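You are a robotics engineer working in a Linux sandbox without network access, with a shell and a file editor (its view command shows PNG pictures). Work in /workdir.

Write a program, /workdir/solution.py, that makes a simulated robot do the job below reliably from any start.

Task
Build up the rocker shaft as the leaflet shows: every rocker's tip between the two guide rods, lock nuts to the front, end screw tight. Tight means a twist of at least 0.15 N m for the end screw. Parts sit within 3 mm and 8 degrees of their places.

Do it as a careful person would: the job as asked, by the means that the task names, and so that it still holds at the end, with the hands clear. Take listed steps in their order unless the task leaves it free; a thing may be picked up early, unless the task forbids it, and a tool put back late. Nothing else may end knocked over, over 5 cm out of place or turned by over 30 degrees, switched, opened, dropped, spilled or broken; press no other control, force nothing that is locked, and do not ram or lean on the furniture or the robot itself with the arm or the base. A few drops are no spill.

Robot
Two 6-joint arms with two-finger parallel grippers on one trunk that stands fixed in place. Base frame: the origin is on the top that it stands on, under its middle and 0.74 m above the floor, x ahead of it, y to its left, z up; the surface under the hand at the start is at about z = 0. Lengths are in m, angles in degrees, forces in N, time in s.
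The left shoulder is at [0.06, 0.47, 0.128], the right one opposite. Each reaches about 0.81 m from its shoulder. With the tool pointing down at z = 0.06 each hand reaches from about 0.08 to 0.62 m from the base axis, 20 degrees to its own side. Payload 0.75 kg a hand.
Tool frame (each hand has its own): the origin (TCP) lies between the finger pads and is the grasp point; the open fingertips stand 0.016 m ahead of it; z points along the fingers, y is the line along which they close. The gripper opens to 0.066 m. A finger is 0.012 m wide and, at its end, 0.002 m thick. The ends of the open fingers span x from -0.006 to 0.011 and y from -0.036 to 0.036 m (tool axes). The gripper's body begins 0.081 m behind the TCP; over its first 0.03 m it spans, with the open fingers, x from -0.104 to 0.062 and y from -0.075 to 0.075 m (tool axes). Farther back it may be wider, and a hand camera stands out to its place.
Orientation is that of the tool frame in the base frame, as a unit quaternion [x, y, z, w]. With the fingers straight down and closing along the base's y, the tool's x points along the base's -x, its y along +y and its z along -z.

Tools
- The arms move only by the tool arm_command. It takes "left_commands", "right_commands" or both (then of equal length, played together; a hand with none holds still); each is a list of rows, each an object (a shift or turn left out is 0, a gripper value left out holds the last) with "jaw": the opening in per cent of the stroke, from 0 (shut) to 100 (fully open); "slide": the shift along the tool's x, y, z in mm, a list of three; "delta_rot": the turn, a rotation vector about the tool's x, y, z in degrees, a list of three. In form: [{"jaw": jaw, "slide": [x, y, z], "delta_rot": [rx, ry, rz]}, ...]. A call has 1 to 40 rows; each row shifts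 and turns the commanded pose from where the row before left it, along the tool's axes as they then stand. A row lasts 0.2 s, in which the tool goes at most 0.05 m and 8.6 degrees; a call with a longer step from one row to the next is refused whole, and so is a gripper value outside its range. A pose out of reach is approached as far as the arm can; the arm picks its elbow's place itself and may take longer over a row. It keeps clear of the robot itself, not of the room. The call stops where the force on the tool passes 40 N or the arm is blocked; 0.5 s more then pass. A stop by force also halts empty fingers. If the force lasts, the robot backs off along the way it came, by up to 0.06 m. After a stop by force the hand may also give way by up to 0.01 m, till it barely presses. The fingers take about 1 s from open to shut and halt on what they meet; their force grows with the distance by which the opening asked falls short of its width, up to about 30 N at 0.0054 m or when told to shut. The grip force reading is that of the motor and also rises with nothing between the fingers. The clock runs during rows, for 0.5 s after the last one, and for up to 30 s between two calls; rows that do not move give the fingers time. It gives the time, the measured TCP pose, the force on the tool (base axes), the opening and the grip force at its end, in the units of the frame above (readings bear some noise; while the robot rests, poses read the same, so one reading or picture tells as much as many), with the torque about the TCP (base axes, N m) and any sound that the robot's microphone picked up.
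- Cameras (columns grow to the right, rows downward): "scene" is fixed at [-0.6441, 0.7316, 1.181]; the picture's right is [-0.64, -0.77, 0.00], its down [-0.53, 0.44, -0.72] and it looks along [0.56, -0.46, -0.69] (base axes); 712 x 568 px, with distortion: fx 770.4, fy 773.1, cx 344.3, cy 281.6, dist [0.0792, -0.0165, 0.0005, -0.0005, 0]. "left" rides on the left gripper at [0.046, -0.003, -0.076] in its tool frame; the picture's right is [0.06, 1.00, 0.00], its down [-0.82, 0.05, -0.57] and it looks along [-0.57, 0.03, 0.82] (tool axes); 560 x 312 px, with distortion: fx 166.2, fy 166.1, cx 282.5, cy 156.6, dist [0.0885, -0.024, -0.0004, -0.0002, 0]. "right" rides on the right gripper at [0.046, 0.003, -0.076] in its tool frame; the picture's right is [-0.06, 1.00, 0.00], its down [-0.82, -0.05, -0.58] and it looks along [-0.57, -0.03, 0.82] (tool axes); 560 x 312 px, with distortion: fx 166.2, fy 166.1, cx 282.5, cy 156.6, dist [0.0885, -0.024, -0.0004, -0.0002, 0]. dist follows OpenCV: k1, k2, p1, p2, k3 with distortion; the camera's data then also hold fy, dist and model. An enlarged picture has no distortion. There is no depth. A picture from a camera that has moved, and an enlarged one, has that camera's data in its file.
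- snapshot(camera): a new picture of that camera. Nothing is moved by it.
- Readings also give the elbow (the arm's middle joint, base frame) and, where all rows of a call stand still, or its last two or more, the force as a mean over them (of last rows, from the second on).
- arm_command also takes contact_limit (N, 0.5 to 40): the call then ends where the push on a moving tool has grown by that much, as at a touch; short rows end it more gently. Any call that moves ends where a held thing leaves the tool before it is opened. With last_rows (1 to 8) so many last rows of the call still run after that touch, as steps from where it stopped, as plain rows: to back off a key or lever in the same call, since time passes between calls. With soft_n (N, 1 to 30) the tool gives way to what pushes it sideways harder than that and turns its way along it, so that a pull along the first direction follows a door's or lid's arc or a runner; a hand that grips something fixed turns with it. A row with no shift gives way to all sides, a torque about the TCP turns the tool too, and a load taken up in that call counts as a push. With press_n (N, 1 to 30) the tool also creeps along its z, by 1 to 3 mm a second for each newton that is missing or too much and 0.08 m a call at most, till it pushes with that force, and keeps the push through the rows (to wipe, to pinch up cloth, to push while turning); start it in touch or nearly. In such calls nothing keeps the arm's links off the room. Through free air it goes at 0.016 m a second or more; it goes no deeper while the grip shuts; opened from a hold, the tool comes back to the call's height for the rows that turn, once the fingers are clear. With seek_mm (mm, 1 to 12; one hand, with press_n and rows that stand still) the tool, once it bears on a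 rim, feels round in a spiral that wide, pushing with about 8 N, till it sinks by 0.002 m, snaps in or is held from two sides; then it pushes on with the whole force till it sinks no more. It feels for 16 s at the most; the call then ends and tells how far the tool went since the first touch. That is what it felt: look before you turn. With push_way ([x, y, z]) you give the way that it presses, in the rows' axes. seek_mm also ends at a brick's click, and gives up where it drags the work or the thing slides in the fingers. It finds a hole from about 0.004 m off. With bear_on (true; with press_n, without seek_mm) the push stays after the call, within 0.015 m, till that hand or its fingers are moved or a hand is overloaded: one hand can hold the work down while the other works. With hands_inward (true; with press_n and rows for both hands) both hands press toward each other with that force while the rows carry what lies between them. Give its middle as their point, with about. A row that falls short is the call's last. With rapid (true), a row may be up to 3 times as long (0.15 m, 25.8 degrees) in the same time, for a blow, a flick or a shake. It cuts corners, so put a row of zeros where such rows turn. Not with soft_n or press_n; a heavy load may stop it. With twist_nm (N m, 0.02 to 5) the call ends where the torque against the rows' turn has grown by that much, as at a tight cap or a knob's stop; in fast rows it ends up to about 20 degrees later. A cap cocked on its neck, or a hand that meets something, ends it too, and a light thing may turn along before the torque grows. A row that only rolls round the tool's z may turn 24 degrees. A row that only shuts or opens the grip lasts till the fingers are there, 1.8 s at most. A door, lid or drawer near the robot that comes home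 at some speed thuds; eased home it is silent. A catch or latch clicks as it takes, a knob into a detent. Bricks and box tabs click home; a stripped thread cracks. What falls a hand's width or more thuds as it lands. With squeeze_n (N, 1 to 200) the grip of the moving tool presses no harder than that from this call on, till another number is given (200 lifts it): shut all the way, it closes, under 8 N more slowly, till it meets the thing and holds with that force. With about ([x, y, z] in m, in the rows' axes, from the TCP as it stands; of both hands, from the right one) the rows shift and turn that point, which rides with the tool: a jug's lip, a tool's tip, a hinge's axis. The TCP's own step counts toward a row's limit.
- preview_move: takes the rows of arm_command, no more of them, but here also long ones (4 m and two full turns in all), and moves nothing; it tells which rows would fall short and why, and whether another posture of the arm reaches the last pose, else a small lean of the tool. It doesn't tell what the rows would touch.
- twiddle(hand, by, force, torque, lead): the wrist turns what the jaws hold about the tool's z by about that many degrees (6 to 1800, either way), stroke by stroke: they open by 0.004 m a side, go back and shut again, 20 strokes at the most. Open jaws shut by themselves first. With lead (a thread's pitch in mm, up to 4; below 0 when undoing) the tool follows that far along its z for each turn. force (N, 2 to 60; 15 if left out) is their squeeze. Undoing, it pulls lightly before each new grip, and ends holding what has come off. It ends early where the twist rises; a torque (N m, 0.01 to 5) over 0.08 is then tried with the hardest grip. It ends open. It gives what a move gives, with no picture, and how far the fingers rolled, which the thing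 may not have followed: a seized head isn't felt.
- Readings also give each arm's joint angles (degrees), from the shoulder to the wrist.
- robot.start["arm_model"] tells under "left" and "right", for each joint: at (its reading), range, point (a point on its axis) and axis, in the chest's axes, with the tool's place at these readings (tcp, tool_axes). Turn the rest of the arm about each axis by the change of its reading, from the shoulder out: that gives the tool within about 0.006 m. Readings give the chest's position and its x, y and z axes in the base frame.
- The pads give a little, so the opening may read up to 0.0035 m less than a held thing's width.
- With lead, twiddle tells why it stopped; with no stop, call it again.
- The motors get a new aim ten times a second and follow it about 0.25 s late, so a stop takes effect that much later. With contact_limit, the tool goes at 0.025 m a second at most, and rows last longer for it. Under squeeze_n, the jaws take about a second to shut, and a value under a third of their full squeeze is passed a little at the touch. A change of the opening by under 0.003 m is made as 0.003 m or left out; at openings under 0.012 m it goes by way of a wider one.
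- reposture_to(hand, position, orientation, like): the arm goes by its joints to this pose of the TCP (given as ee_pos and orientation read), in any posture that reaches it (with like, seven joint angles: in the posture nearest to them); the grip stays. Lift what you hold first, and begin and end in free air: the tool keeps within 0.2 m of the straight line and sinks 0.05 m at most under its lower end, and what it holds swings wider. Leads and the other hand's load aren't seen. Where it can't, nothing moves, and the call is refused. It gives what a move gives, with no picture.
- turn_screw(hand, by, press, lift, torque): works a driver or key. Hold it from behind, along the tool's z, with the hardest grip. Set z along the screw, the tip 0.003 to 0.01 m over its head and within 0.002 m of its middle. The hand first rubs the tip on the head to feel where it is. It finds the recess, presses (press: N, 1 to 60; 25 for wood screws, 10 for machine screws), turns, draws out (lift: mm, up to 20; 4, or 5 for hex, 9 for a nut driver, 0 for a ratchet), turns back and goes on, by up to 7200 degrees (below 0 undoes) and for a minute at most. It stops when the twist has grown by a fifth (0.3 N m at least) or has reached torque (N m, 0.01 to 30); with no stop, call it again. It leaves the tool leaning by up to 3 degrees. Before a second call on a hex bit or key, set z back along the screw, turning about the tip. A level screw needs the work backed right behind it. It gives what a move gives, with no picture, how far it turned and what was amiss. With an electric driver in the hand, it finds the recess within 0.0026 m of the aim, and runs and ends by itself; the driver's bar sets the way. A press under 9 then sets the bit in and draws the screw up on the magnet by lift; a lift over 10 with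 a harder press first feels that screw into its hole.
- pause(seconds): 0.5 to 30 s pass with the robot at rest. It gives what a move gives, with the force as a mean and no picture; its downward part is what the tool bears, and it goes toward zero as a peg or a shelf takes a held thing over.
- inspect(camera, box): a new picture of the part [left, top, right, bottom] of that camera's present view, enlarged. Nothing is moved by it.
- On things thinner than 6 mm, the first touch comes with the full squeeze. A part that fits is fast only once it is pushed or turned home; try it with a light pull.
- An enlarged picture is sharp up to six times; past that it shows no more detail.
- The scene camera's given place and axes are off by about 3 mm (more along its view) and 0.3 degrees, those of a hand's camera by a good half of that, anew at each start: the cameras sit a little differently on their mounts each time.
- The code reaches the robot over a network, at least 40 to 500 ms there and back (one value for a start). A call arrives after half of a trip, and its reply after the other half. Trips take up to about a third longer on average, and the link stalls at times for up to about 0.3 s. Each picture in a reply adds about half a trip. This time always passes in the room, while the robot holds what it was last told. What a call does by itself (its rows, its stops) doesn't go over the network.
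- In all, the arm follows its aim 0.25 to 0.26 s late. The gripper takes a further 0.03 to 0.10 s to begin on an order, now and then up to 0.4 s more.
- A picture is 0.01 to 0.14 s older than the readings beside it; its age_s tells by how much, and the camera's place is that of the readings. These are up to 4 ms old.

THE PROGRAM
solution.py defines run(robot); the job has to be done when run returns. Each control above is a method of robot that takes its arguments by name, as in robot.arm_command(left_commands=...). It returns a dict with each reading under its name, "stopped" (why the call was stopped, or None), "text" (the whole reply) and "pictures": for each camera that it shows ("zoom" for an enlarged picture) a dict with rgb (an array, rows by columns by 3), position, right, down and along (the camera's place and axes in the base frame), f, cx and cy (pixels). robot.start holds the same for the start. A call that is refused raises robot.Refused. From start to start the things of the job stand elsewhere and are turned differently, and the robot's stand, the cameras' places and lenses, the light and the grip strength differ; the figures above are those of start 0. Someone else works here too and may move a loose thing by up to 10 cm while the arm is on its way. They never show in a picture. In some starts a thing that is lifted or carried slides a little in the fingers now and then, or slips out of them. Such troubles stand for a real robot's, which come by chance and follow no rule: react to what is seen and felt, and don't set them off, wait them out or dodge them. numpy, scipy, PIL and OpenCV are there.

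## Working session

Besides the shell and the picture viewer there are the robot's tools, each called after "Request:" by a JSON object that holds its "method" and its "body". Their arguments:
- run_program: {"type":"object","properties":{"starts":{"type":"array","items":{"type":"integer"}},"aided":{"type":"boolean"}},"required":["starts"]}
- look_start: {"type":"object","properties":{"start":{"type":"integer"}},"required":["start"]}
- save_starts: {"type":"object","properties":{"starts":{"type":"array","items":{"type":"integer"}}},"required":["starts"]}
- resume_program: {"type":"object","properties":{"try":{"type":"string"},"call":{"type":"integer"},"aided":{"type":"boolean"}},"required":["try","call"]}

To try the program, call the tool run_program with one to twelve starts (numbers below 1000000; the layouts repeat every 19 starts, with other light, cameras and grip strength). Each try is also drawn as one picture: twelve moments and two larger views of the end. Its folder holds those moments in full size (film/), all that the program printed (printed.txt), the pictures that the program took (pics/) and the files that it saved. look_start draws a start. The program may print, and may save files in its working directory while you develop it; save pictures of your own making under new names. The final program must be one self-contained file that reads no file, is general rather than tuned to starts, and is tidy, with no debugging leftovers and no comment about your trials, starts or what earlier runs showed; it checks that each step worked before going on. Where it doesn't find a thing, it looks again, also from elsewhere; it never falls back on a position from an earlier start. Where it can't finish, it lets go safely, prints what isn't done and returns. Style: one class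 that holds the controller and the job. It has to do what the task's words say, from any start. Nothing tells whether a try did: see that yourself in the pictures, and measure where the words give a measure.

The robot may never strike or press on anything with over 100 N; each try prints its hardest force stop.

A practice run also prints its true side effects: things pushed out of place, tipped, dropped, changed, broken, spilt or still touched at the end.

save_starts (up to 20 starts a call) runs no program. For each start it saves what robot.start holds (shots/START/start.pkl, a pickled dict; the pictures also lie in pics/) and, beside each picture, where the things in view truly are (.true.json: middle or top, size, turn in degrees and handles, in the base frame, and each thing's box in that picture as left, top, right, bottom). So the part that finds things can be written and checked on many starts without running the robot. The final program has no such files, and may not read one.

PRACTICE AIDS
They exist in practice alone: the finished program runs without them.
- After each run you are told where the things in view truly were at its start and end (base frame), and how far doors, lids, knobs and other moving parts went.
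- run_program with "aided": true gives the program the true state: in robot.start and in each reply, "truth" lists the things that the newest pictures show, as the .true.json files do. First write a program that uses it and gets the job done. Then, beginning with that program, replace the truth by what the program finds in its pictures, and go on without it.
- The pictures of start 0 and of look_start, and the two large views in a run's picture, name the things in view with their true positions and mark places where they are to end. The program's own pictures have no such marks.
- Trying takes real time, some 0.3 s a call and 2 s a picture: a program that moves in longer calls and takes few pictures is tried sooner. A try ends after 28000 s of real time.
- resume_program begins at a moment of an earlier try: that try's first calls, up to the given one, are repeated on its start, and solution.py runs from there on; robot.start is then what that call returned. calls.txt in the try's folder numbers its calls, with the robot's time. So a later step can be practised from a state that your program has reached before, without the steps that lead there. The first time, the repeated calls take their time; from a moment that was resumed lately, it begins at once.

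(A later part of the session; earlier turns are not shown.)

```bash
cd /workdir; cat dev/src/d_move.py dev/src/e_hand.py
```

```text
    # Keeping clear.

    def distance(self, points, bodies):
        """A lower bound on each point's distance from these bodies."""
        nearest = np.full(len(points), 100.)
        for body in bodies:
            p, R = self.pose(body)
            local = (points - p) @ R
            for solid in body.form.solids:
                boxed = np.linalg.norm(np.maximum(np.maximum(solid.low - local, local - solid.high), 0), axis=1)
                close = boxed < nearest
                if close.any():
                    planar = (local[close] @ solid.planes[:, :3].T + solid.planes[:, 3]).max(1)
                    nearest[close] = np.minimum(nearest[close], np.where(boxed[close] > 0, np.maximum(planar, boxed[close]), planar))
        return nearest

    def clearance(self, hand, q, opening, ignore=(), beside=False):
        """How much more room than they need the hand, its load and the forearm have at this posture.

        beside: the other hand stays where it is now.
        """
        p, R = self.tool(hand, q)
        finger = FINGER_POINTS + [0, opening / 2, 0]
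        loads = [wire(solid, 12) @ body.R.T + body.p for body in self.bodies
                 if body.hand == hand and all(body is not other for other in ignore) for solid in body.form.solids]
        local = np.concatenate([finger, finger * [1, -1, 1], PALM_POINTS, *loads])
        needs = np.interp(local[:, 2], [-81, 0], [7, 2])
        wrist = p - R[:, 2] * WRIST_TO_TCP
        links = np.r_[np.linspace(p - R[:, 2] * 130, wrist, 4), np.linspace(wrist, forward(hand, q)[2], 10)]
        points, needs = np.r_[p + local @ R.T, links], np.r_[needs, np.full(len(links), 50.)]
        others = [body for body in self.bodies if body.hand != hand and all(body is not other for other in ignore)]
        room = self.distance(points, others + self.limbs(OTHER[hand]) * beside)
        return (np.minimum(room, points[:, 2]) - needs).min()

    def steps_between(self, hand, start, goal, shift, angle):
        middle = (start + goal) / 2
        poses = [forward(hand, q) for q in (start, (start + middle) / 2, middle, (middle + goal) / 2, goal)]
        return int(np.ceil(4 * max(max(np.linalg.norm(b[0] - a[0]) / shift, np.linalg.norm(to_rotvec(b[1] @ a[1].T)) / angle, 0.01)
                                   for a, b in zip(poses, poses[1:]))))

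    def route(self, hand, goal, opening):
        """Postures to pass through on a clear way to the goal."""
        start = self.joints(hand)
        ends = [(self.tool(hand, q)[0], self.clearance(hand, q, opening, beside=True) - 1) for q in (start, goal)]
        verdicts = {}

        def clear(a, b, margin):
            key = a.tobytes(), b.tobytes(), margin
            if key not in verdicts:
                postures = np.linspace(a, b, self.steps_between(hand, a, b, 18, 7) + 1)
                verdicts[key] = all(self.clearance(hand, q, opening, beside=True) > min(
                    margin, *(room + 0.15 * np.linalg.norm(self.tool(hand, q)[0] - p) for p, room in ends))
                    for q in postures[np.argsort(np.arange(len(postures)) % 4, kind='stable')])
            return verdicts[key]

        def raised(q):
            p, R = self.tool(hand, q)
            options = [self.reach(hand, p + rise * UP - back * R[:, 2], R) for rise in (40, 100, 180, 260) for back in (0, 60)]
            return [q] + [option for option in options if option is not None]

        def length(way):
            return np.linalg.norm(np.diff(way, axis=0) * [8, 7, 6, 2, 3, 0.7], axis=1).sum()

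        random = np.random.default_rng(0)
        high = np.clip((start + goal) / 2 * [1, 0, 0, 1, 0.5, 1] + [0, -10, 80, 0, 45, 0]
                       + random.normal(size=(12, 6)) * [12, 12, 15, 10, 15, 10], JOINT_MIN, JOINT_MAX)
        ways = [[start, a, *via, b, goal] for a, b in product(raised(start), raised(goal)) for via in [[]] + [[q] for q in high]]
        for margin, way in product((14, 7, 2), sorted(ways, key=length)):
            if all(clear(a, b, margin) for a, b in zip(way, way[1:])):
                return [b for a, b in zip(way, way[1:]) if b is not a]
        raise self.Failed('no clear way for the arm')

    # Moving.

    def rows_for(self, hand, commands):
        """Rows count in steps of 0.1 mm and 0.01 degrees, so each makes up for the rounding before it."""
        (p, R), rows = self.arms[hand].aimed, []
        for q in commands:
            goal, axes, _ = forward(hand, q)
            slide, spin = ((goal - p) @ R).round(1), to_rotvec(R.T @ axes).round(2)
            rows.append({'slide': slide.tolist(), 'delta_rot': spin.tolist()})
            p, R = p + R @ slide, R @ from_rotvec(spin)
        self.arms[hand].aimed = p, R
        return rows

    def lead(self, hand, q, direction):
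        """How far its command is ahead of each joint that moves in that direction."""
        arm, load = self.arms[hand], gravity_load(hand, q)
        return SAG * load + arm.lag + direction * (PLAY + PLAY_BY_LOAD * np.abs(load) + arm.play)

    def anchor(self, hand):
        """Rows go on from the last command, so a command that isn't known is set anew."""
        q = self.joints(hand)
        self.arms[hand].command = q + self.lead(hand, q, 0)
        self.arms[hand].aimed = p, R = forward(hand, self.arms[hand].command)[:2]
        self.reply = self.robot.reposture_to(hand=hand, position=(p / 1000).tolist(), like=np.insert(q, 2, 0).tolist(),
                                             orientation=Rotation.from_matrix(R).as_quat().tolist())

    def send(self, hand, commands):
        """Plays joint commands, one a row; tells whether they ran to their end."""
        arm = self.arms[hand]
        for first in range(0, len(commands), 40):
            batch = commands[first:first + 40]
            self.reply = self.robot.arm_command(**{hand + '_commands': self.rows_for(hand, batch)})
            arm.command = batch[-1]
            if self.reply['stopped'] or 'out of reach' in self.reply['text']:
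                arm.command = None
                return False
        return True

    def glide(self, hand, way, speed=30., learn=True):
        """Moves through these postures at up to speed mm a row, allowing for friction and sag.

        A joint only follows once its command leads it by its dead band, so each leg begins by
        taking that up. Where the joints then come to rest corrects the model of both.
        """
        arm = self.arms[hand]
        if arm.command is None:
            self.anchor(hand)
        q, commands = self.joints(hand), [arm.command]
        for goal in way:
            direction = np.sign(goal - q) * (np.abs(goal - q) > 0.08)
            first, last = (np.where(direction, end + self.lead(hand, end, direction), commands[-1]) for end in (q, goal))
            count = self.steps_between(hand, q, goal, speed, 6)
            shares = np.arange(1, count + 1) / count
            if count > 3:
                shares = np.r_[0.4 / count, shares[:-1], 1 - 0.4 / count, 1]
            commands += [np.minimum(first + (last - first) * share, JOINT_MAX + 1) for share in shares]
            q = goal
        done = self.send(hand, commands[1:] + commands[-1:])
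        if done and learn:
            short = np.clip(q - self.joints(hand), -0.6, 0.6)
            arm.lag += 0.3 * np.abs(direction) * short
            arm.play += 0.15 * direction * short
        return done

    def travel(self, hand, goal, opening=None):
        if opening is not None and abs(opening - self.arms[hand].jaw) > 1:
            self.set_jaws(hand, opening)
        if goal is None:
            raise self.Failed('a place is out of reach')
        if not self.glide(hand, self.route(hand, goal, self.opening(hand))):
            raise self.Failed('the arm was stopped on its way')

    def pose_error(self, hand, aim, q=None):
        """From the tool's pose to the aim: the shift of the aim's point of the tool and the turn, weighted."""
        p, R = self.tool(hand, q)
        return np.r_[aim.p + aim.R @ aim.point - p - R @ aim.point, to_rotvec(aim.R @ R.T)] * aim.weights

    def misfit(self, hand, aim):
        return np.linalg.norm(self.pose_error(hand, aim))

    def nudge(self, hand, aim, learn=True):
        """One short move toward an aim. Each joint that moves adds scatter, so only those that pay do."""
        q = self.joints(hand)
        error = self.pose_error(hand, aim, q)
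        rates = np.array([error - self.pose_error(hand, aim, q + step) for step in 0.5 * np.eye(6)]).T / 0.5
        options = []
        for chosen in (list(c) for count in range(1, 7) for c in combinations(range(6), count)):
            step = np.zeros(6)
            step[chosen] = np.linalg.lstsq(rates[:, chosen], error, rcond=1e-3)[0]
            step = np.clip(q + step, JOINT_MIN - 0.5, JOINT_MAX + 0.5) - q
            scatter = np.sum((rates * STEP_SCATTER)[:, chosen] ** 2) + 0.01 * step @ step
            options.append((np.sum((error - rates @ step) ** 2) + 0.5 * scatter, step))
        if not self.glide(hand, [q + min(options, key=lambda option: option[0])[1]], 4, learn):
            raise self.Failed('the arm was stopped')

    def settle(self, hand, aim, tolerance, tries=6, learn=True):
        """Brings the tool to an aim close by."""
        for _ in range(tries):
            if self.misfit(hand, aim) < tolerance:
                break
            self.nudge(hand, aim, learn)

    def slide(self, hand, aim, speed=10., learn=True):
        """Moves the tool to an aim along a straight line."""
        start = self.tool(hand)[0]
        count = int(np.linalg.norm(aim.p - start) / 45) + 1
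        way = [self.reach(hand, start + (aim.p - start) * (k + 1) / count, aim.R, -0.8) for k in range(count)]
        if any(q is None for q in way):
            raise self.Failed('a place is out of reach')
        if not self.glide(hand, way, speed, learn):
            raise self.Failed('the arm was stopped')

    def shift(self, hand, by, speed=10.):
        p, R = self.tool(hand)
        self.slide(hand, aim_at(p + by, R), speed)

    def roll(self, hand, angle):
        """Turns the last joint alone, which leaves the tool's axis where it is."""
        arm = self.arms[hand]
        if arm.command is None:
            self.anchor(hand)
        goal = arm.command - [0, 0, 0, 0, 0, SIDE[hand] * angle]
        return self.send(hand, [*np.linspace(arm.command, goal, int(abs(angle) / 22) + 2)[1:], goal])

    def set_jaws(self, hand, opening, **options):
        self.arms[hand].jaw = opening = float(np.clip(opening, 0, STROKE))
        self.reply = self.robot.arm_command(**{hand + '_commands': [{'jaw': 100 * opening / STROKE}]}, **options)

    def park(self, hand):
        self.travel(hand, self.reach(hand, np.array([220., SIDE[hand] * 360, 340]), leaning(-SIDE[hand] * 90, 22)))

    def take_turn(self, hand):
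        """Gets the other arm out of this one's way."""
        other = OTHER[hand]
        p = self.tool(other)[0]
        if p[1] * SIDE[other] < 320 or p[2] < 300:
            self.park(other)

    # Planning.

    @staticmethod
    def grips(part, leans):
        """The tool's poses in the part's frame, the best first."""
        options = []
        for (point, heading, width, cost), lean in product(GRIPS[part.kind], leans):
            R, slant = leaning(heading, lean), np.sin(np.radians(lean))
            point = np.r_[point[:2], max(point[2], 2.6 + 4.5 * abs(slant))]
            options.append(Record(p=point - R @ (FINGERTIP - [3 * slant, 0, 0]), R=R, point=point, width=width,
                                  cost=cost + (abs(lean) - 30) ** 2 / 100 + 2 * (lean < 0)))
        return sorted(options, key=lambda grip: grip.cost)

    def posture(self, hand, grip, p, R, spare=1.5):
        """Joint readings for this grip on a part in the given pose, or None."""
        return self.reach(hand, p + R @ grip.p, R @ grip.R, spare)

    def access(self, hand, grip, part, p, R):
        """The widest opening with which the hand can come to a part in this pose, or None."""
        postures = [self.posture(hand, grip, p + rise * UP, R) for rise in (0, 20, HOVER)]
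        if any(q is None for q in postures):
            return None
        for opening in np.minimum(grip.width + np.array([20, 13]), STROKE):
            if all(self.clearance(hand, q, opening, [part]) > 0 for q in postures):
                return opening
        return None

    def seat_on_shaft(self, hand, grip, part):
        """The turn, and the lowest height, at which this grip can bring a part onto the shaft."""
        if part.kind in ROUND:
            turns = [turn(2, -SIDE[hand] * (90 + swing) - yaw_of(grip.R)) for swing in (0, 15, -15, 30, 45, 60)]
        else:
            turns = [self.jig.R @ turn(2, -90)]
        lowest = self.next_height()
        for R in turns:
            if self.posture(hand, grip, self.on_shaft(SHAFT_TOP + HOVER), R) is not None:
                for z in np.maximum([224, 229, 234], lowest):
                    q = self.posture(hand, grip, self.on_shaft(z), R)
                    if q is not None and self.clearance(hand, q, grip.width + 8, [part, *self.stack[-1:]]) > 0:
                        return Record(R=R, z=z)
        return None

    def on_shaft(self, z):
        return self.jig.p + z * UP

    def next_height(self):
        return SEAT + sum(part.form.height for part in self.stack)

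    def plans(self, part, p, R, leans):
        """The ways in which a hand can take a part in this pose, the best first."""
        plans = []
        for hand, grip in product(SIDE, self.grips(part, leans)):
            q = self.posture(hand, grip, p, R)
            if q is not None:
                plans.append(Record(part=part, hand=hand, grip=grip,
                                    cost=grip.cost + self.strain(q) + 2 * (SIDE[hand] * p[1] < 0)))
        for plan in sorted(plans, key=lambda plan: plan.cost):
            plan.opening = self.access(plan.hand, plan.grip, part, p, R)
            if plan.opening:
                yield plan

    def direct_plan(self, part, p, R):
        """A plan that takes a part from this pose straight onto the shaft, or None."""
        return next((plan for plan in self.plans(part, p, R, THREADING_LEANS)
                     if self.seat_on_shaft(plan.hand, plan.grip, part)), None)

    def staging_place(self, hand, grip, part):
        """A free place where this grip can put a part down so that a better one can take it up."""
        spots = np.array(list(product(range(120, 480, 25), range(-350, 351, 25), [8.])))
        room = self.distance(spots, [body for body in self.bodies if body is not part])
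        spots = spots[room > part.form.solids[0].size + 22] * [1, 1, 0]
        handy = self.jig.p * [0, 1, 0] + [290, SIDE[hand] * 170, 0]
        yaws = range(0, 360, 45) if part.kind in ROUND else yaw_of(self.jig.R) - 90 + np.array([0, 25, -25, 50, -50, 80, -80])
        places = [(p, turn(2, yaw)) for p in sorted(spots, key=lambda p: np.linalg.norm(p - handy))[:40] for yaw in yaws]
        postures = [self.posture(hand, grip, *place, 4) for place in places]
        costs = [np.inf if q is None else self.strain(q) + np.linalg.norm(p - handy) / 60 for q, (p, _) in zip(postures, places)]
        for index in np.argsort(costs)[:min(60, np.isfinite(costs).sum())]:
            p, R = places[index]
            opening = self.access(hand, grip, part, p, R)
            plan = opening and self.direct_plan(part, p, R)
            if plan and plan.cost < 6:
                return Record(p=p, R=R, opening=opening)
        return None

    def choose(self, kind):
        """The best plan for any loose part of this kind, or None."""
        direct = [self.direct_plan(part, part.p, part.R) for part in self.loose(kind)]
        if any(direct):
            return min(filter(None, direct), key=lambda plan: plan.cost)
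        plans = [plan for part in self.loose(kind) for plan in islice(self.plans(part, part.p, part.R, ALL_LEANS), 4)]
        return next((plan for plan in sorted(plans, key=lambda plan: plan.cost)
                     if self.staging_place(plan.hand, plan.grip, plan.part)), None)

    @staticmethod
    def strain(q):
        """A cost that grows as the wrist twists, the arm stretches and joints near their limits."""
        margins = np.minimum(q - JOINT_MIN, JOINT_MAX - q)
        return (q[3] / 45) ** 2 + (q[5] / 120) ** 2 + 3 * np.sum(np.maximum(1 - margins / [5, 10, 35, 10, 20, 15], 0) ** 2)

    # Handling.

    @staticmethod
    def aim_for(part, p, R, point=np.zeros(3), weights=SQUARELY):
        """The aim that gives the held part this pose; point is the part's point that matters."""
        return aim_at(p - R @ part.R.T @ part.p, R @ part.R.T, part.p + part.R @ point, weights)

    def reach_aim(self, hand, aim):
        return self.reach(hand, aim.p, aim.R)

    @staticmethod
    def grip_on(part, width):
        """The grip as it truly is."""
        return Record(p=-part.p @ part.R, R=part.R.T, width=width)

    def sees(self, view, body, landmarks=()):
        return any(found is body for found in self.track(view, [body, *landmarks])[0])

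    def see_held(self, part, landmarks=()):
        """Measures how a part sits in the fingers."""
        p, R = self.pose(part)
        view = self.look_at(part.hand, p + R[:, 2] * part.form.height / 2, 30 + part.form.height / 3)
        if not self.sees(view, part, landmarks):
            raise self.Failed(f'the {part.kind} is not where the hand took it')

    def let_go(self, part, opening):
        hand = part.hand
        part.p, part.R = self.pose(part)
        part.hand = None
        self.set_jaws(hand, opening)
```

```bash
cd /workdir; cat dev/src/f_screw.py; cat dev/src_ctx4/e_hand.py
```

```text
    # The end screw and its key.

    def the(self, kind):
        return next((body for body in self.bodies if body.kind == kind), None)

    def insert(self, thing, seat, R, depth):
        """Lowers the held screw or key so deep into the hole in the seat's top.

        Both are dark, so their ends are measured from higher up, where they stand clear. The
        last millimetre is felt: the end rests lightly on the rim and is nudged till it sinks.
        """
        hand, end = thing.hand, min(solid.low[2] for solid in thing.form.solids) * UP
        landmarks = [seat] + [part for part in self.stack[-3:] if part is not seat]

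        def mouth():
            return seat.p + seat.form.height * UP

        def tip():
            p, axes = self.pose(thing)
            return p + axes @ end

        def aim(height, aside=0.):
            return self.aim_for(thing, mouth() + height * UP + aside - end, R, end, CENTRED)

        self.travel(hand, self.reach_aim(hand, aim(16)))
        for _ in range(5):
            self.see_held(thing, landmarks)
            self.track(self.look_at(hand, mouth() + 8 * UP, 20), [thing] + landmarks)
            self.nudge(hand, aim(7))
            self.settle(hand, aim(3), 1.3, 4)
            self.track(self.look_at(hand, mouth(), 20), landmarks)
            self.nudge(hand, aim(-1.5), False)
            aside = np.zeros(3)
            for count in range(10):
                if tip()[2] < mouth()[2] - 3.2:
                    break
                if count == 2:
                    self.track(self.look_at(hand, mouth(), 20), landmarks)
                    self.touches(thing, tip(), seat, mouth()[2] - 0.3)
                aside = np.clip(0.5 * aside + 0.3 * (mouth() - tip()) * [1, 1, 0], -2.5, 2.5)
                self.nudge(hand, aim(-4, aside), False)
            self.see_held(thing, landmarks)
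            if tip()[2] < mouth()[2] - 2.5 and np.linalg.norm((tip() - mouth())[:2]) < 3:
                break
            self.shift(hand, (mouth()[2] + 16 - tip()[2]) * UP, 4)
        else:
            raise self.Failed(f'the {thing.kind} did not go into its hole')
        if depth > 7:
            self.set_jaws(hand, 0, squeeze_n=LIGHT_GRIP)
        for height in np.linspace(-4, -depth, int(depth / 8) + 2)[1:]:
            self.nudge(hand, aim(height), False)

    def upright(self, point, depth):
        """The hand that stands most upright over a point, and its axes, with the point so deep between the tips."""
        options = []
        for hand, lean, swing in product(SIDE, range(0, 34, 2), range(-60, 45, 10)):
            R = leaning(SIDE[hand] * (90 + swing), -lean)
            postures = [self.reach(hand, point + rise * UP - R[:, 2] * (FINGERTIP[2] - depth), R, 1.5) for rise in (0, 20)]
            if all(q is not None for q in postures):
                options.append((lean ** 2 / 60 + self.strain(postures[0]), hand, R @ turn(2, SIDE[hand] * postures[0][5])))
        if not options:
            raise self.Failed('no hand reaches over the screw')
        return min(options, key=lambda option: option[0])[1:]

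    @staticmethod
    def aim_along(point, R, depth):
        """The aim that has the point on the last joint's axis, so deep between the fingertips."""
        inside = (FINGERTIP[2] - depth) * UP
        return aim_at(point - R @ inside, R, inside, CENTRED * [1, 1, 2.5, 1, 1, 0.5])

    def gauge_screw(self, screw, hand):
        """Measures how high the screw stands, and turns its model to the corners of its socket."""
        screw.p = self.on_shaft(screw.p[2])
        self.doubt(screw, [0.2, 0.2, 1.5, 0.1, 0.1, 0.1])
        if not self.sees(self.look_at(hand, screw.p, 26), screw, self.stack[-3:]):
            raise self.Failed('the screw is not in the shaft')
        view = self.look_at(hand, screw.p + SCREW_HEAD * UP, 10)
        self.track(view, [screw, self.stack[-1]])
        rings = [level(circle(radius, corners=96), SCREW_HEAD - 0.4) + screw.p for radius in np.linspace(2.7, 3.5, 6)]
        shades = sample(view.smooth, self.project(view, np.array(rings))).sum((0, 2))
        screw.R = turn(2, -np.degrees(np.angle(-np.fft.fft(shades)[6])) / 6)

    def twirl(self, screw, hand, R, angles):
        """Turns the screw's head between the fingertips by each angle, and then looks at it."""
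        aim = self.aim_along(screw.p + SCREW_HEAD * UP, R @ turn(2, -STROKE_ANGLE / 2), 4)
        self.slide(hand, aim, 5)
        self.settle(hand, aim, 1)
        for angle in angles:
            self.set_jaws(hand, 0, squeeze_n=10)
            whole = self.opening(hand) > 8 and self.roll(hand, angle)
            self.set_jaws(hand, 21)
            if not whole:
                break
            screw.p = screw.p - angle / 360 * SCREW_PITCH * UP
            self.roll(hand, -angle)
        self.set_jaws(hand, 28)
        self.slide(hand, self.aim_along(screw.p + (SCREW_HEAD + 14) * UP, aim.R, 4), 5)
        self.gauge_screw(screw, hand)

    def key_turns(self, hand, grip, screw):
        """The yaws in which this grip can bring the key down into the screw, the best first."""
        options = []
        for yaw in range(-180, 180, 2):
            postures = [self.posture(hand, grip, screw.p + (SCREW_HEAD + rise) * UP, turn(2, yaw)) for rise in (-5, 16)]
            if all(q is not None for q in postures):
                options.append((self.strain(postures[1]), yaw))
        return [yaw for _, yaw in sorted(options)]

    def twist(self, hand):
        """The torque against a clockwise turn of the last joint, with that joint's friction."""
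        return -np.dot(self.reply[hand + '_torque'], self.read_pose(hand)[1][:, 2])

    def find_standing_key(self, key, hand):
        self.doubt(key, [0.4, 0.4, 1.5, 1.5, 1.5, 6])
        if not self.sees(self.look_at(hand, key.p + key.R @ HANDLE - 25 * UP, 60), key, self.stack[-2:]):
            raise self.Failed('the key is not in the screw')
    # Planning.

    @staticmethod
    def grips(part, leans):
        """The tool's poses in the part's frame, the best first."""
        options = []
        for (point, heading, width, cost), lean in product(GRIPS[part.kind], leans):
            R, slant = leaning(heading, lean), np.sin(np.radians(lean))
            point = np.r_[point[:2], max(point[2], 2.6 + 4.5 * abs(slant))]
            options.append(Record(p=point - R @ (FINGERTIP - [3 * slant, 0, 0]), R=R, point=point, width=width,
                                  cost=cost + (abs(lean) - 30) ** 2 / 100 + 2 * (lean < 0)))
        return sorted(options, key=lambda grip: grip.cost)

    def posture(self, hand, grip, p, R, spare=1.5):
        """Joint readings for this grip on a part in the given pose, or None."""
        return self.reach(hand, p + R @ grip.p, R @ grip.R, spare)

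    def access(self, hand, grip, part, p, R):
        """The widest opening with which the hand can come to a part in this pose, or None."""
        postures = [self.posture(hand, grip, p + rise * UP, R) for rise in (0, 20, HOVER)]
        if any(q is None for q in postures):
            return None
        for opening in np.minimum(grip.width + np.array([20, 13]), STROKE):
            if all(self.clearance(hand, q, opening, [part]) > 0 for q in postures):
                return opening
        return None

    def seat_on_shaft(self, hand, grip, part):
        """The turn, and the lowest height, at which this grip can bring a part onto the shaft."""
        if part.kind in ROUND:
            turns = [turn(2, -SIDE[hand] * (90 + swing) - yaw_of(grip.R)) for swing in (0, 15, -15, 30, 45, 60)]
        else:
            turns = [self.jig.R @ turn(2, -90)]
        lowest = self.next_height()
        for R in turns:
            if self.posture(hand, grip, self.on_shaft(SHAFT_TOP + HOVER), R) is not None:
                for z in np.maximum([224, 229, 234], lowest):
                    q = self.posture(hand, grip, self.on_shaft(z), R)
                    if q is not None and self.clearance(hand, q, grip.width + 8, [part, *self.stack[-1:]]) > 0:
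                        return Record(R=R, z=z)
        return None

    def on_shaft(self, z):
        return self.jig.p + z * UP

    def next_height(self):
        return SEAT + sum(part.form.height for part in self.stack)

    def plans(self, part, p, R, leans):
        """The ways in which a hand can take a part in this pose, the best first."""
        plans = []
        for hand, grip in product(SIDE, self.grips(part, leans)):
            q = self.posture(hand, grip, p, R)
            if q is not None:
                plans.append(Record(part=part, hand=hand, grip=grip,
                                    cost=grip.cost + self.strain(q) + 2 * (SIDE[hand] * p[1] < 0)))
        for plan in sorted(plans, key=lambda plan: plan.cost):
            plan.opening = self.access(plan.hand, plan.grip, part, p, R)
            if plan.opening:
                yield plan

    def direct_plan(self, part, p, R):
        """A plan that takes a part from this pose straight onto the shaft, or None."""
        return next((plan for plan in self.plans(part, p, R, THREADING_LEANS)
                     if self.seat_on_shaft(plan.hand, plan.grip, part)), None)

    def staging_place(self, hand, grip, part):
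        """A free place where this grip can put a part down so that a better one can take it up."""
        spots = np.array(list(product(range(120, 480, 25), range(-350, 351, 25), [8.])))
        room = self.distance(spots, [body for body in self.bodies if body is not part])
        spots = spots[room > part.form.solids[0].size + 22] * [1, 1, 0]
        handy = self.jig.p * [0, 1, 0] + [290, SIDE[hand] * 170, 0]
        yaws = range(0, 360, 45) if part.kind in ROUND else yaw_of(self.jig.R) - 90 + np.array([0, 25, -25, 50, -50, 80, -80])
        places = [(p, turn(2, yaw)) for p in sorted(spots, key=lambda p: np.linalg.norm(p - handy))[:40] for yaw in yaws]
        postures = [self.posture(hand, grip, *place, 4) for place in places]
        costs = [np.inf if q is None else self.strain(q) + np.linalg.norm(p - handy) / 60 for q, (p, _) in zip(postures, places)]
        for index in np.argsort(costs)[:min(60, np.isfinite(costs).sum())]:
            p, R = places[index]
            opening = self.access(hand, grip, part, p, R)
            plan = opening and self.direct_plan(part, p, R)
            if plan and plan.cost < 6:
                return Record(p=p, R=R, opening=opening)
        return None

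    def choose(self, kind):
        """The best plan for any loose part of this kind, or None."""
        direct = [self.direct_plan(part, part.p, part.R) for part in self.loose(kind)]
        if any(direct):
            return min(filter(None, direct), key=lambda plan: plan.cost)
        plans = [plan for part in self.loose(kind) for plan in islice(self.plans(part, part.p, part.R, ALL_LEANS), 4)]
        return next((plan for plan in sorted(plans, key=lambda plan: plan.cost)
                     if self.staging_place(plan.hand, plan.grip, plan.part)), None)

    @staticmethod
    def strain(q):
        """A cost that grows as the wrist twists, the arm stretches and joints near their limits."""
        margins = np.minimum(q - JOINT_MIN, JOINT_MAX - q)
        return (q[3] / 45) ** 2 + (q[5] / 120) ** 2 + 3 * np.sum(np.maximum(1 - margins / [5, 10, 35, 10, 20, 15], 0) ** 2)

    # Handling.

    def tool_pose_for(self, part, p, R):
        """The tool's pose that gives the held part this one."""
        return p - R @ part.R.T @ part.p, R @ part.R.T

    def pick(self, part, plan):
        """Takes a part from the table; False if it turns out to lie elsewhere."""
        hand, grip, planned = plan.hand, plan.grip, part.p
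        self.take_turn(hand)
        self.travel(hand, self.posture(hand, grip, part.p + HOVER * UP, part.R, 0), plan.opening)
        self.update(self.look_at(hand, part.p, 75))
        for rise, radius in ((HOVER, 40), (12, 30)):
            if all(part is not body for body in self.bodies) or np.linalg.norm(part.p - planned) > 15:
                return False
            if rise < HOVER:
                self.slide(hand, part.p + part.R @ grip.p + rise * UP, part.R @ grip.R)
            self.track(self.look_at(hand, part.p + part.R @ grip.point, radius), [part])
        self.settle(hand, part.p + part.R @ grip.p + 12 * UP, part.R @ grip.R, 1.5)
        self.slide(hand, part.p + part.R @ grip.p + UP, part.R @ grip.R, 6)
        self.settle(hand, part.p + part.R @ grip.p, part.R @ grip.R, 1.2, tries=3, learn=False)
        self.set_jaws(hand, 0, squeeze_n=200)
        p, R = self.tool(hand)
        part.hand, part.p, part.R = hand, (part.p - p) @ R, R.T @ part.R
        part.p[1] -= (part.p + part.R @ grip.point)[1]
        self.doubt(part, [2, 1, 2, 2, 4, 2])
        self.slide(hand, p + HOVER * UP, R)
        return True

    def align(self, part, p, R, tolerance):
        """Brings the held part to a pose by the shaft, going by what the hand's camera shows."""
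        hand = part.hand
        for _ in range(4):
            self.track(self.look_at(hand, self.pose(part)[0], 34), [part, self.jig])
            pose = self.tool_pose_for(part, self.on_shaft(p), R)
            if self.misfit(hand, *pose, part.p) < tolerance:
                return
            self.settle(hand, *pose, 0.8 * tolerance, part.p)

    def grip_on(self, part, width):
        """The grip as it truly is."""
        return Record(p=-part.p @ part.R, R=part.R.T, width=width)

    def let_go(self, part, opening):
        hand = part.hand
        part.p, part.R = self.pose(part)
        part.hand = None
        self.set_jaws(hand, opening)

    def put_down(self, part):
        hand = part.hand
        place = self.staging_place(hand, self.grip_on(part, self.opening(hand)), part)
        self.travel(hand, self.reach(hand, *self.tool_pose_for(part, place.p + HOVER * UP, place.R)))
        self.track(self.look_at(hand, self.pose(part)[0], 45), [part])
        self.slide(hand, *self.tool_pose_for(part, place.p + 8 * UP, place.R))
        self.settle(hand, *self.tool_pose_for(part, place.p + 6 * UP, place.R), 2, part.p)
        self.slide(hand, *self.tool_pose_for(part, place.p - 1.5 * UP, place.R), 4, False)
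        self.let_go(part, place.opening)
        part.p, part.R = part.p * [1, 1, 0], turn(2, yaw_of(part.R))
        self.doubt(part, [3, 3] + ON_TABLE[2:])
        p, R = self.tool(hand)
        self.slide(hand, p + HOVER * UP, R)
        self.track(self.look_at(hand, part.p, 50), [part])

    def thread(self, part, seat):
        hand = part.hand
        self.travel(hand, self.reach(hand, *self.tool_pose_for(part, self.on_shaft(SHAFT_TOP + 25), seat.R)))
        self.align(part, SHAFT_TOP + 25, seat.R, 3)
        self.slide(hand, *self.tool_pose_for(part, self.on_shaft(SHAFT_TOP + 6), seat.R))
        self.align(part, SHAFT_TOP + 6, seat.R, 1)
        self.set_jaws(hand, 0, squeeze_n=self.light)
        for _ in range(10):
            z = self.pose(part)[0][2]
            if z < seat.z + 3:
                break
            self.nudge(hand, *self.tool_pose_for(part, self.on_shaft(max(z - 9, seat.z)), seat.R), part.p, False)
        self.track(self.look_at(hand, self.pose(part)[0], 34), [part, self.jig])
        self.let_go(part, self.opening(hand) + 9)
        part.mounted, part.p, part.R = True, self.on_shaft(self.next_height()), seat.R
        self.stack.append(part)
        p, R = self.tool(hand)
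        self.slide(hand, np.r_[p[:2], SHAFT_TOP + 45], R)

    def mount(self, kind):
        for _ in range(4):
            plan = self.choose(kind)
            part = plan.part
            if self.pick(part, plan):
                self.track(self.look_at(plan.hand, self.pose(part)[0], 45), [part])
                grip = self.grip_on(part, self.opening(plan.hand))
                seat = 12 < np.degrees(np.arcsin(grip.R[2, 0])) < 46 and self.seat_on_shaft(plan.hand, grip, part)
                if seat:
                    return self.thread(part, seat)
                self.put_down(part)
```

```bash
cd /workdir; cat dev/hook.py dev/mk.sh dev/res.py dev/e2.py; cat dev/off.py dev/show.py
```

```text
# ---- debug build only ----
import pickle, sys, time, traceback, zlib, base64
np.set_printoptions(suppress=True, linewidth=220, precision=2)


class Counter:
    def __init__(s, robot):
        s._robot = robot; s.start = robot.start; s.Refused = robot.Refused; s.n = 0; s.truth = robot.start.get('truth'); s.calls = []; s.moves = []
    def __getattr__(s, name):
        def call(**kw):
            r = getattr(s._robot, name)(**kw); s.n += 1
            s.calls.append((s.n, name, kw, {k: v for k, v in r.items() if k != 'pictures'}))
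            if r.get('truth'): s.truth = r['truth']
            extra = [l for l in r['text'].split('\n') if l.strip() and not l.startswith(('left_', 'right_', 'chest', 'time_s', 'left joints', 'right joints'))]
            if name not in ('inspect', 'snapshot') and (r.get('stopped') or extra) and s.loud: print(f'   [{s.n} {name}]', r.get('stopped') or '', ' | '.join(extra)[:400])
            return r
        return call
    loud = True


class Debug(ShaftBuilder):
    def __init__(s, robot):
        super().__init__(Counter(robot)); s.shots = []; s.views = []; s.states = {}
    def log(s, *a):
        print(f"[{s.robot.n} t={s.reply['time_s']:.0f} v{len(s.views)}]", *a)
    def dump(s):
        d = {k: v for k, v in s.__dict__.items() if k not in ('robot', 'shots', 'views', 'states')}
        d['reply'] = {k: v for k, v in s.reply.items() if k != 'pictures'}
        class P(pickle.Pickler):
            def persistent_id(_, o):
                for k, f in SHAPES.items():
                    if o is f: return k
                if isinstance(o, np.ndarray) and o.ndim == 3 and o.dtype == np.uint8: return 'rgb'
        import io; f = io.BytesIO(); P(f).dump(d); return zlib.compress(f.getvalue())
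    def load(s, blob):
        import io
        class U(pickle.Unpickler):
            def persistent_load(_, k): return np.zeros((312, 560, 3), np.uint8) if k == 'rgb' else SHAPES[k]
        s.__dict__.update(U(io.BytesIO(zlib.decompress(blob))).load())
    def mark(s, tag=''):
        s.states[s.robot.n] = s.dump(); s.log('MARK', tag)
    def new_view(s, hand, picture):
        f = sys._getframe(1); names = []
        while f and len(names) < 2:
            if f.f_code.co_name not in ('photograph', 'look_at', 'new_view'): names.append(f.f_code.co_name)
            f = f.f_back
        s.shots.append(dict(n=s.robot.n, hand=hand, state=s.dump(), where='<'.join(names), truth=s.robot.truth,
                            picture={**picture, 'rgb': cv2.imencode('.png', picture['rgb'])[1]}))
        v = super().new_view(hand, picture); s.views.append(None); return v
    def stat(s, hand):
        r = s.reply; return f"F={r[hand + '_ft_force']} T={r[hand + '_torque']} w={r[hand + '_gripper_width'] * 1000:.1f} g={r[hand + '_gripper_force']}"
    def err(s, hand, aim): return s.pose_error(hand, aim) / aim.weights
    def settle(s, hand, aim, *a, **k):
        n, e0 = s.robot.n, s.err(hand, aim); super().settle(hand, aim, *a, **k)
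        if s.verbose and s.robot.n > n: s.log(' settle', e0, '->', s.err(hand, aim), s.robot.n - n, 'moves')
    def slide(s, hand, aim, *a, **k):
        super().slide(hand, aim, *a, **k)
        if s.verbose: s.log(' slide', aim.p, 'err', s.err(hand, aim), s.stat(hand))
    def set_jaws(s, hand, opening, **k):
        super().set_jaws(hand, opening, **k)
        if s.verbose: s.log(' jaws', opening, s.stat(hand))
    def track(s, view, bodies=None):
        found, gone = super().track(view, bodies)
        if s.verbose and bodies:
            for x in bodies:
                if x.kind != 'jig' and not (x.mounted and x.state is s.jig.state):
                    p, R = s.pose(x)
                    s.log(' track', x.kind, 'GONE' if any(x is g for g in gone) else 'ok' if any(x is g for g in found) else 'unseen', 'p', p, 'axis', np.degrees(R[:2, 2]), 'yaw %.1f' % yaw_of(R), 'agree %.2f' % s.agreement(view, x), 'inhand' * (x.hand is not None), x.p if x.hand else '', 'jig', s.jig.p[:2])
        return found, gone
    def pick(s, part, plan):
        s.log('PICK', part.kind, part.p[:2], 'yaw %.0f' % yaw_of(part.R), plan.hand, 'cost %.1f' % plan.cost, plan.opening, 'lean %.0f head %.0f' % (np.degrees(np.arcsin(plan.grip.R[2, 0])), yaw_of(plan.grip.R)), s.posture(plan.hand, plan.grip, part.p, part.R))
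        return super().pick(part, plan)
    def put_down(s, part):
        s.log('PUT DOWN'); return super().put_down(part)
    def glide(s, hand, way, *a, **k):
        q0 = s.joints(hand); ok = super().glide(hand, way, *a, **k); q = s.joints(hand)
        s.robot.moves.append((hand, s.arms[hand].command, q, way[-1], (way[-2] if len(way) > 1 else q0), ok, any(x.hand == hand for x in s.bodies), sys._getframe(1).f_code.co_name)); return ok
    def nudge(s, hand, aim, learn=True):
        super().nudge(hand, aim, learn)
        if s.verbose and sys._getframe(1).f_code.co_name != 'settle': s.log(' nudge z %.1f' % (aim.p + aim.R @ aim.point)[2], 'err', s.err(hand, aim), s.stat(hand))
    verbose = True
    def scene(s, name, point, half=60):
        if 'scam' not in s.__dict__: s.scam = {k: v for k, v in (s.robot.start.get('pictures', {}).get('scene') or s.robot.snapshot(camera='scene')['pictures']['scene']).items() if k != 'rgb'}
        c = s.scam; v = np.array([c['right'], c['down'], c['along']]) @ (np.array(point) / 1000 - c['position'])
        u = v[:2] / v[2] * c['f'] + [c['cx'], c['cy']]
        p = s.robot.inspect(camera='scene', box=[int(x) for x in (u[0] - half, u[1] - half * .8, u[0] + half, u[1] + half * .8)])['pictures']['zoom']
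        cv2.imwrite(name + '.png', p['rgb'][:, :, ::-1])
    def true(s, *names):
        return [(t['name'][-5:], (np.array(t['centre']) * 1000).tolist(), t['yaw'], t['tilt']) for t in s.robot.truth or [] if t['name'] in names]
    def save(s):
        s.states[s.robot.n] = s.dump()
        pickle.dump(dict(shots=s.shots, states=s.states, calls=s.robot.calls, moves=s.robot.moves, start={k: v for k, v in s.robot.start.items() if k != 'pictures'}), open('rec.pkl', 'wb'))


def run(robot):
    if 'RESUME' in globals():
        b = Debug.__new__(Debug); b.robot = Counter(robot); b.shots = []; b.views = []; b.states = {}
        b.load(base64.b85decode(RESUME[1])); b.robot.n = RESUME[0]; b.__dict__.pop('verbose', 0)
    else:
        b = Debug(robot)
    try:
        main(b)
    except Exception:
        traceback.print_exc(file=sys.stdout)
    b.save()
    print('\n' * 1500)
#!/bin/bash
# mk.sh EXPERIMENT.py -> debug build ; mk.sh (no arg) -> final build
cd /workdir
if [ -z "$1" ]; then cat dev/src/*.py > solution.py; else cat dev/src/*.py dev/hook.py "$@" > solution.py; fi
python3 -c "import ast;ast.parse(open('solution.py').read())" && echo built
# res.py RUN CALL -> prints RESUME line to /workdir/dev/resume.txt
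from off import *
r=Rec(sys.argv[1]);n=int(sys.argv[2])
blob=r.states[n] if n in r.states else next(s['state'] for s in r.shots if s['n']==n)
open('/workdir/dev/resume.txt','w').write('\n\nRESUME = (%d, %r)\n'%(n,base64.b85encode(blob).decode()))


def main(b):
    b.light = 5
    for hand in SIDE:
        b.take_turn(hand); b.find_jig(hand); b.log('jig', b.jig.p, yaw_of(b.jig.R), b.arms[hand].cal[:9])
    b.park('right')
    b.survey()
    b.log([(x.kind[:3], x.p[:2].round(), round(yaw_of(x.R))) for x in b.bodies], b.missing())
    b.bodies = [x for x in b.bodies if x.kind != 'leaflet']
    b.mark('surveyed')
    for kind in ORDER:
        b.mount(kind)
        b.mark('threaded')
    b.look_at('right', b.on_shaft(255), 30); b.scene('s_' + kind, b.on_shaft(150), 80)
    print('\n' * 30)
# offline helpers
import sys,glob,pickle,json,time
import numpy as np,cv2
np.set_printoptions(suppress=True,linewidth=200,precision=2)
src=''.join(open(f).read() for f in sorted(glob.glob('/workdir/dev/src/*.py')))
exec(compile(src,'sol','exec'))
TRUTH=json.load(open('/workdir/dev/truth.json'))
KIND={'thrust collar':'collar','exhaust rocker':'exhaust','intake rocker':'intake','shaft pedestal':'pedestal','spacer sleeve':'sleeve','shaft end cap':'cap','end screw':'screw'}
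def true_parts(ts):
    out=[]
    for t in ts:
        k=KIND.get(t['name'])
        if k in(None,'screw'): continue
        off={'exhaust':(6,-1),'intake':(6,-1),'pedestal':(0,6)}.get(k,(0,0));c=np.array(t['centre'])*1000-turn(2,t['yaw'])@[*off,0];c[2]=0
        out.append((k,c,t['yaw']))
    return out
def builder(i):
    return ShaftBuilder(Record(start=pickle.load(open(f'/workdir/shots/{i}/start.pkl','rb'))))
def oldview(b,run,name,hand):
    d=pickle.load(open(f'/workdir/runs/{run}/{name}.pkl','rb'));p=d['cam'];p['rgb']=cv2.imread(f'/workdir/runs/{run}/{name}.png')[:,:,::-1]
    if 'dist' in p:
        K=np.array([[p['f'],0,p['cx']],[0,p['fy'],p['cy']],[0,0,1]]);K2=K.copy();K2[1,1]=p['f'];p['rgb']=cv2.undistort(p['rgb'].copy(),K,p['dist'],None,K2)
    b.reply=d['r'];v=b.new_view(hand,p);v.name=name;return v
def overlay(b,v,bodies=None,k=1,text=''):
    im=cv2.resize(v.rgb[:,:,::-1].astype(np.uint8),None,fx=k,fy=k,interpolation=cv2.INTER_CUBIC)
    for body in (b.bodies if bodies is None else bodies):
        e=b.edges(v,body,True)
        for u in e.pixels: cv2.circle(im,tuple(np.round(((u+.5)*k-.5)*16).astype(int)),10,(0,255,0),-1,cv2.LINE_AA,4)
    cv2.putText(im,getattr(v,'name','')+' '+text,(3,14),0,0.5,(0,255,255));return im
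def sheet(ims,cols,out='/workdir/v/a.png',scale=1):
    ims=list(ims)
    while len(ims)%cols: ims.append(ims[0]*0)
    im=np.vstack([np.hstack(ims[k:k+cols]) for k in range(0,len(ims),cols)])
    cv2.imwrite(out,im if scale==1 else cv2.resize(im,None,fx=scale,fy=scale,interpolation=cv2.INTER_AREA))
exec(compile(open('/workdir/dev/hook.py').read(),'hook','exec'))
class Rec:
    def __init__(s,run):
        d=glob.glob(f'/workdir/runs/{run}*') ; assert len(d)==1,d
        s.dir=d[0];s.__dict__.update(pickle.load(open(s.dir+'/rec.pkl','rb')))
    def at(s,blob):
        b=Debug.__new__(Debug);b.robot=Record(n=0,truth=None);b.shots=[];b.views=[];b.states={};b.load(blob);return b
    def view(s,k,b=None):
        sh=s.shots[k]
        if b is None: b=s.at(sh['state'])
        else: b.reply=s.at(sh['state']).reply
        p=dict(sh['picture']);p['rgb']=cv2.imdecode(p['rgb'],1)
        v=ShaftBuilder.new_view(b,sh['hand'],p);v.name=f"{k}:{sh['n']} {sh['where']}";return b,v
    def after(s,k):
        """view k with the state as it was at the next picture"""
        b,v=s.view(k)
        b2=s.at(s.shots[k+1]['state'] if k+1<len(s.shots) else s.states[max(s.states)]);b2.reply=b.reply
        return b2,v
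# show.py RUN cols scale mode(raw|pre|post) idx...
from off import *
r=Rec(sys.argv[1]);cols=int(sys.argv[2]);sc=float(sys.argv[3]);mode=sys.argv[4]
idx=[]
for a in sys.argv[5:]:
    idx+=list(range(*map(int,a.split(':')))) if ':' in a else [int(a)]
ims=[]
for k in idx or range(len(r.shots)):
    if k>=len(r.shots): break
    b,v=(r.after if mode=='post' else r.view)(k)
    ims.append(overlay(b,v,[] if mode=='raw' else None,max(sc,1)))
sheet(ims,cols,scale=min(sc,1))
```

```bash
cd /workdir; cat dev/e10.py; echo ------; cat dev/e14.py; echo ------; cat dev/t21.py; echo ------; cat dev/t6.py; echo -----; cat dev/t20.py
```

```text
def main(b):
    b.reply = b.robot.start
    b.jig.mounted = True
    for x in b.stack: x.state = b.jig.state; x.p = b.on_shaft(x.p[2])
    block, screw = b.the('block'), b.the('screw')
    block.p = block.p + block.R @ [0, 35, 0]; block.form = SHAPES['block']; b.doubt(block, ON_TABLE)
    key = b.new_body('key', block.p + KEY_IN_BLOCK, yaw_of(block.R)); b.keep(key, 6)
    screw.p = b.on_shaft(265.4)
    hand, R = b.over_screw(screw); b.log('over', hand, b.joints(hand), screw.p, yaw_of(screw.R) % 60, b.true('end screw'))
    b.twirl(screw, hand, R, [-160]); b.log(screw.p, yaw_of(screw.R) % 60, b.true('end screw'))
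    b.mark('gauged')
    plans = [p for p in b.plans(key, key.p, key.R, (-35, -40, -45))]
    for p in plans:
        p.turns = b.key_turns(p.hand, p.grip, screw); b.log(p.hand, p.cost, yaw_of(p.grip.R), np.degrees(np.arcsin(p.grip.R[2, 0])), p.turns[:1], len(p.turns))
    plan = next(p for p in plans if len(p.turns) > 28)
    hand, grip = plan.hand, plan.grip
    b.take_turn(hand)
    b.travel(hand, b.posture(hand, grip, key.p + HOVER * UP, key.R, 0), 40)
    for _ in range(2): b.track(b.look_at(hand, key.p + 50 * UP, 70), [key, block])
    b.slide(hand, key.p + key.R @ grip.p + 18 * UP, key.R @ grip.R)
    b.track(b.look_at(hand, key.p + 55 * UP, 50), [key, block]); b.log(b.true('hex key'))
    b.settle(hand, key.p + key.R @ grip.p + 18 * UP, key.R @ grip.R, 1.5)
    b.slide(hand, key.p + key.R @ grip.p + UP, key.R @ grip.R, 6)
    b.settle(hand, key.p + key.R @ grip.p, key.R @ grip.R, 1.0)
    b.set_jaws(hand, 0, squeeze_n=200)
    p, R = b.tool(hand)
    key.hand, key.p, key.R = hand, (key.p - p) @ R, R.T @ key.R
    b.doubt(key, IN_HAND)
    b.track(b.look_at(hand, b.pose(key)[0] + 50 * UP, 50), [key, block])
    b.slide(hand, p + HOVER * UP, R, 5)
    b.track(b.look_at(hand, b.pose(key)[0] + 35 * UP, 55), [key, block]); b.log(b.true('hex key'))
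    b.track(b.look_at(hand, b.pose(key)[0], 20), [key, block])
    b.mark('key in hand')
    b.watch(OTHER[hand], screw.p + 8 * UP)
    turns = b.key_turns(hand, b.grip_on(key, 16), screw)
    yaw = next(y for y in turns if abs((y - yaw_of(screw.R) + 30) % 60 - 30) <= 1)
    b.log('yaw', yaw, turns)
    b.mark('watching')
    b.insert(key, screw, turn(2, yaw), 4.5, 0.7, OTHER[hand])
    b.log(b.true('hex key', 'end screw'))
    b.mark('inserted')
    b.let_go(key, 36); key.mounted = True
    b.find_standing_key(key, hand); b.log(b.true('hex key', 'end screw'))
    b.look_at(OTHER[hand], key.p + 30 * UP, 60)
    b.mark('standing')
------


def main(b):
    block, screw, key = b.the('block'), b.the('screw'), b.the('key')
    middle = lambda: key.p + key.R @ HANDLE
    hand = 'left'; R = b.tool(hand)[1]
    def across():
        y = np.cross(R[:, 2], key.R[:, 0]); y /= np.linalg.norm(y)
        options = [np.c_[np.cross(s * y, R[:, 2]), s * y, R[:, 2]] for s in (1, -1)]
        qs = [b.reach_aim(hand, b.aim_along(middle(), o, 7)) for o in options]
        return options[max([(SIDE[hand] * q[5], k) for k, q in enumerate(qs) if q is not None])[1]]
    done = False
    for stroke in range(4):
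        R = across()
        b.glide(hand, [b.reach_aim(hand, b.aim_along(middle() + 20 * UP, R, 7))])
        b.find_standing_key(key, hand); R = across()
        b.slide(hand, b.aim_along(middle(), R, 7), 5)
        b.settle(hand, b.aim_along(middle(), R, 7), 1)
        b.set_jaws(hand, 22, squeeze_n=200)
        for k in range(24):
            whole = b.roll(hand, 12); txt = b.reply['text']
            t = b.twist(hand); st = b.stat(hand); q = b.joints(hand); lead = (b.arms[hand].command - q) if whole else q * 0
            key.R = turn(2, -12 if k > 1 else 0) @ key.R
            v = b.look_at(hand, middle() - 20 * UP, 60)
            b.log(k, 'J6 %.1f lead %.2f twist %.2f' % (q[5], lead[5], t), st, b.true('hex key', 'end screw'))
            done = t > 1.3 or 'crack' in txt
            if done or not whole or q[5] < -150: break
        b.set_jaws(hand, 44)
        b.doubt(key, [0.4, 0.4, 1.5, 1.5, 1.5, 15])
        b.shift(hand, 20 * UP)
        for d in (0, 15, -15, 30):
            R0 = key.R; key.R = turn(2, d) @ R0
            try: b.find_standing_key(key, hand); break
            except b.Failed: key.R = R0
        b.log(b.true('hex key', 'end screw'))
        if done: break
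------
from off import *
b=builder(7)
for x,y in ((150,5),(150,55),(200,5),(200,55),(250,5),(250,55)):
    b.bodies=b.bodies[:1];b.jig=b.new_body('jig',(x,y,0));b.bodies.append(b.jig)
    for hand in SIDE:
        spot=np.array([x,y-31*(hand=='right'),0.]);res=[]
        for sign in (1,-1):
          corner=np.array([7.8 if sign>0 else -2.6,0,16.5])
          for skew in (0,8,-8,16,-16,24,-24):
            for lt,lb in product((50,56,62,68),(44,50,56,62,68)):
                Q=[]
                for z,l in zip(np.linspace(197,48,7),np.linspace(lt,lb,7)):
                    R=leaning(-SIDE[hand]*90+skew+(180 if sign<0 else 0),sign*l)
                    Q.append(b.reach(hand,spot+z*UP-R@corner,R,1.5))
                if any(q is None for q in Q): continue
                Q=np.array(Q)
                if np.abs(np.diff(Q,axis=0)).max()>25: continue
                c=min(b.clearance(hand,q,24 if hand=='left' else 4) for q in Q[::2])
                if c>0: res.append((round(max(b.strain(q) for q in Q),1),sign,skew,lt,lb,round(c,1),Q[:,4].min().round(),Q[[0,-1],3].round(),Q[[0,-1],5].round(),Q[:,0].max().round()))
        res.sort(key=lambda r:r[0]+abs(r[2])/8)
        print(x,y,hand,len(res))
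        for sign in (1,-1):
            for r in [r for r in res if r[1]==sign][:2]: print('    ',*r)
------
from off import *
r=Rec('012');b=r.at(r.states[40])
b.bodies = [x for x in b.bodies if x.kind != 'leaflet']
for kind in ORDER:
    t=time.time();p=b.choose(kind);x=p.part;d=b.direct_plan(x,x.p,x.R)
    print(x.kind,x.p,p and (p.hand,round(p.cost,1),p.opening,(x.R@p.grip.R)[:,2],b.posture(p.hand,p.grip,x.p,x.R)),d is not None or b.staging_place(p.hand,p.grip,x),round(time.time()-t,2))
    x.mounted=True;x.p=b.on_shaft(b.next_height());x.R=turn(2,-90);b.stack.append(x)
-----
from off import *
b=builder(7);key=b.new_body('key',(0,0,0))
J=json.load(open('jigs.json'));print(J)
for x in (150,200,250):
  for y in (5,55):
    for hand in SIDE:
        out=[]
        for lean in (-30,-35,-45,-55,-65):
            g=[g for g in b.grips(key,(lean,))][0]
            ok=[]
            for yaw in range(-180,180,2):
                qs=[b.posture(hand,g,np.array([x,y,273+r]),turn(2,yaw)) for r in (-5,16)]
                if all(q is not None for q in qs): ok.append(round(yaw_of(turn(2,yaw)@g.R)))
            out.append((lean,2*len(ok),(min(ok),max(ok)) if ok else None))
        print(x,y,hand,out)
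    try:
        h,R=b.upright(np.array([x,y,268+76.]),6);print('   upright',h,round(np.degrees(np.arccos(-R[2,2]))))
    except Exception as e: print(e)
T=TRUTH
for i in range(19):
    t=T[str(i)] if isinstance(T,dict) else T[i]
    print(i,[(np.round(np.array(u['centre'][:2])*1000).tolist(),u['yaw']) for u in t if u['name'] in('hex key','end screw','leaflet')])
```

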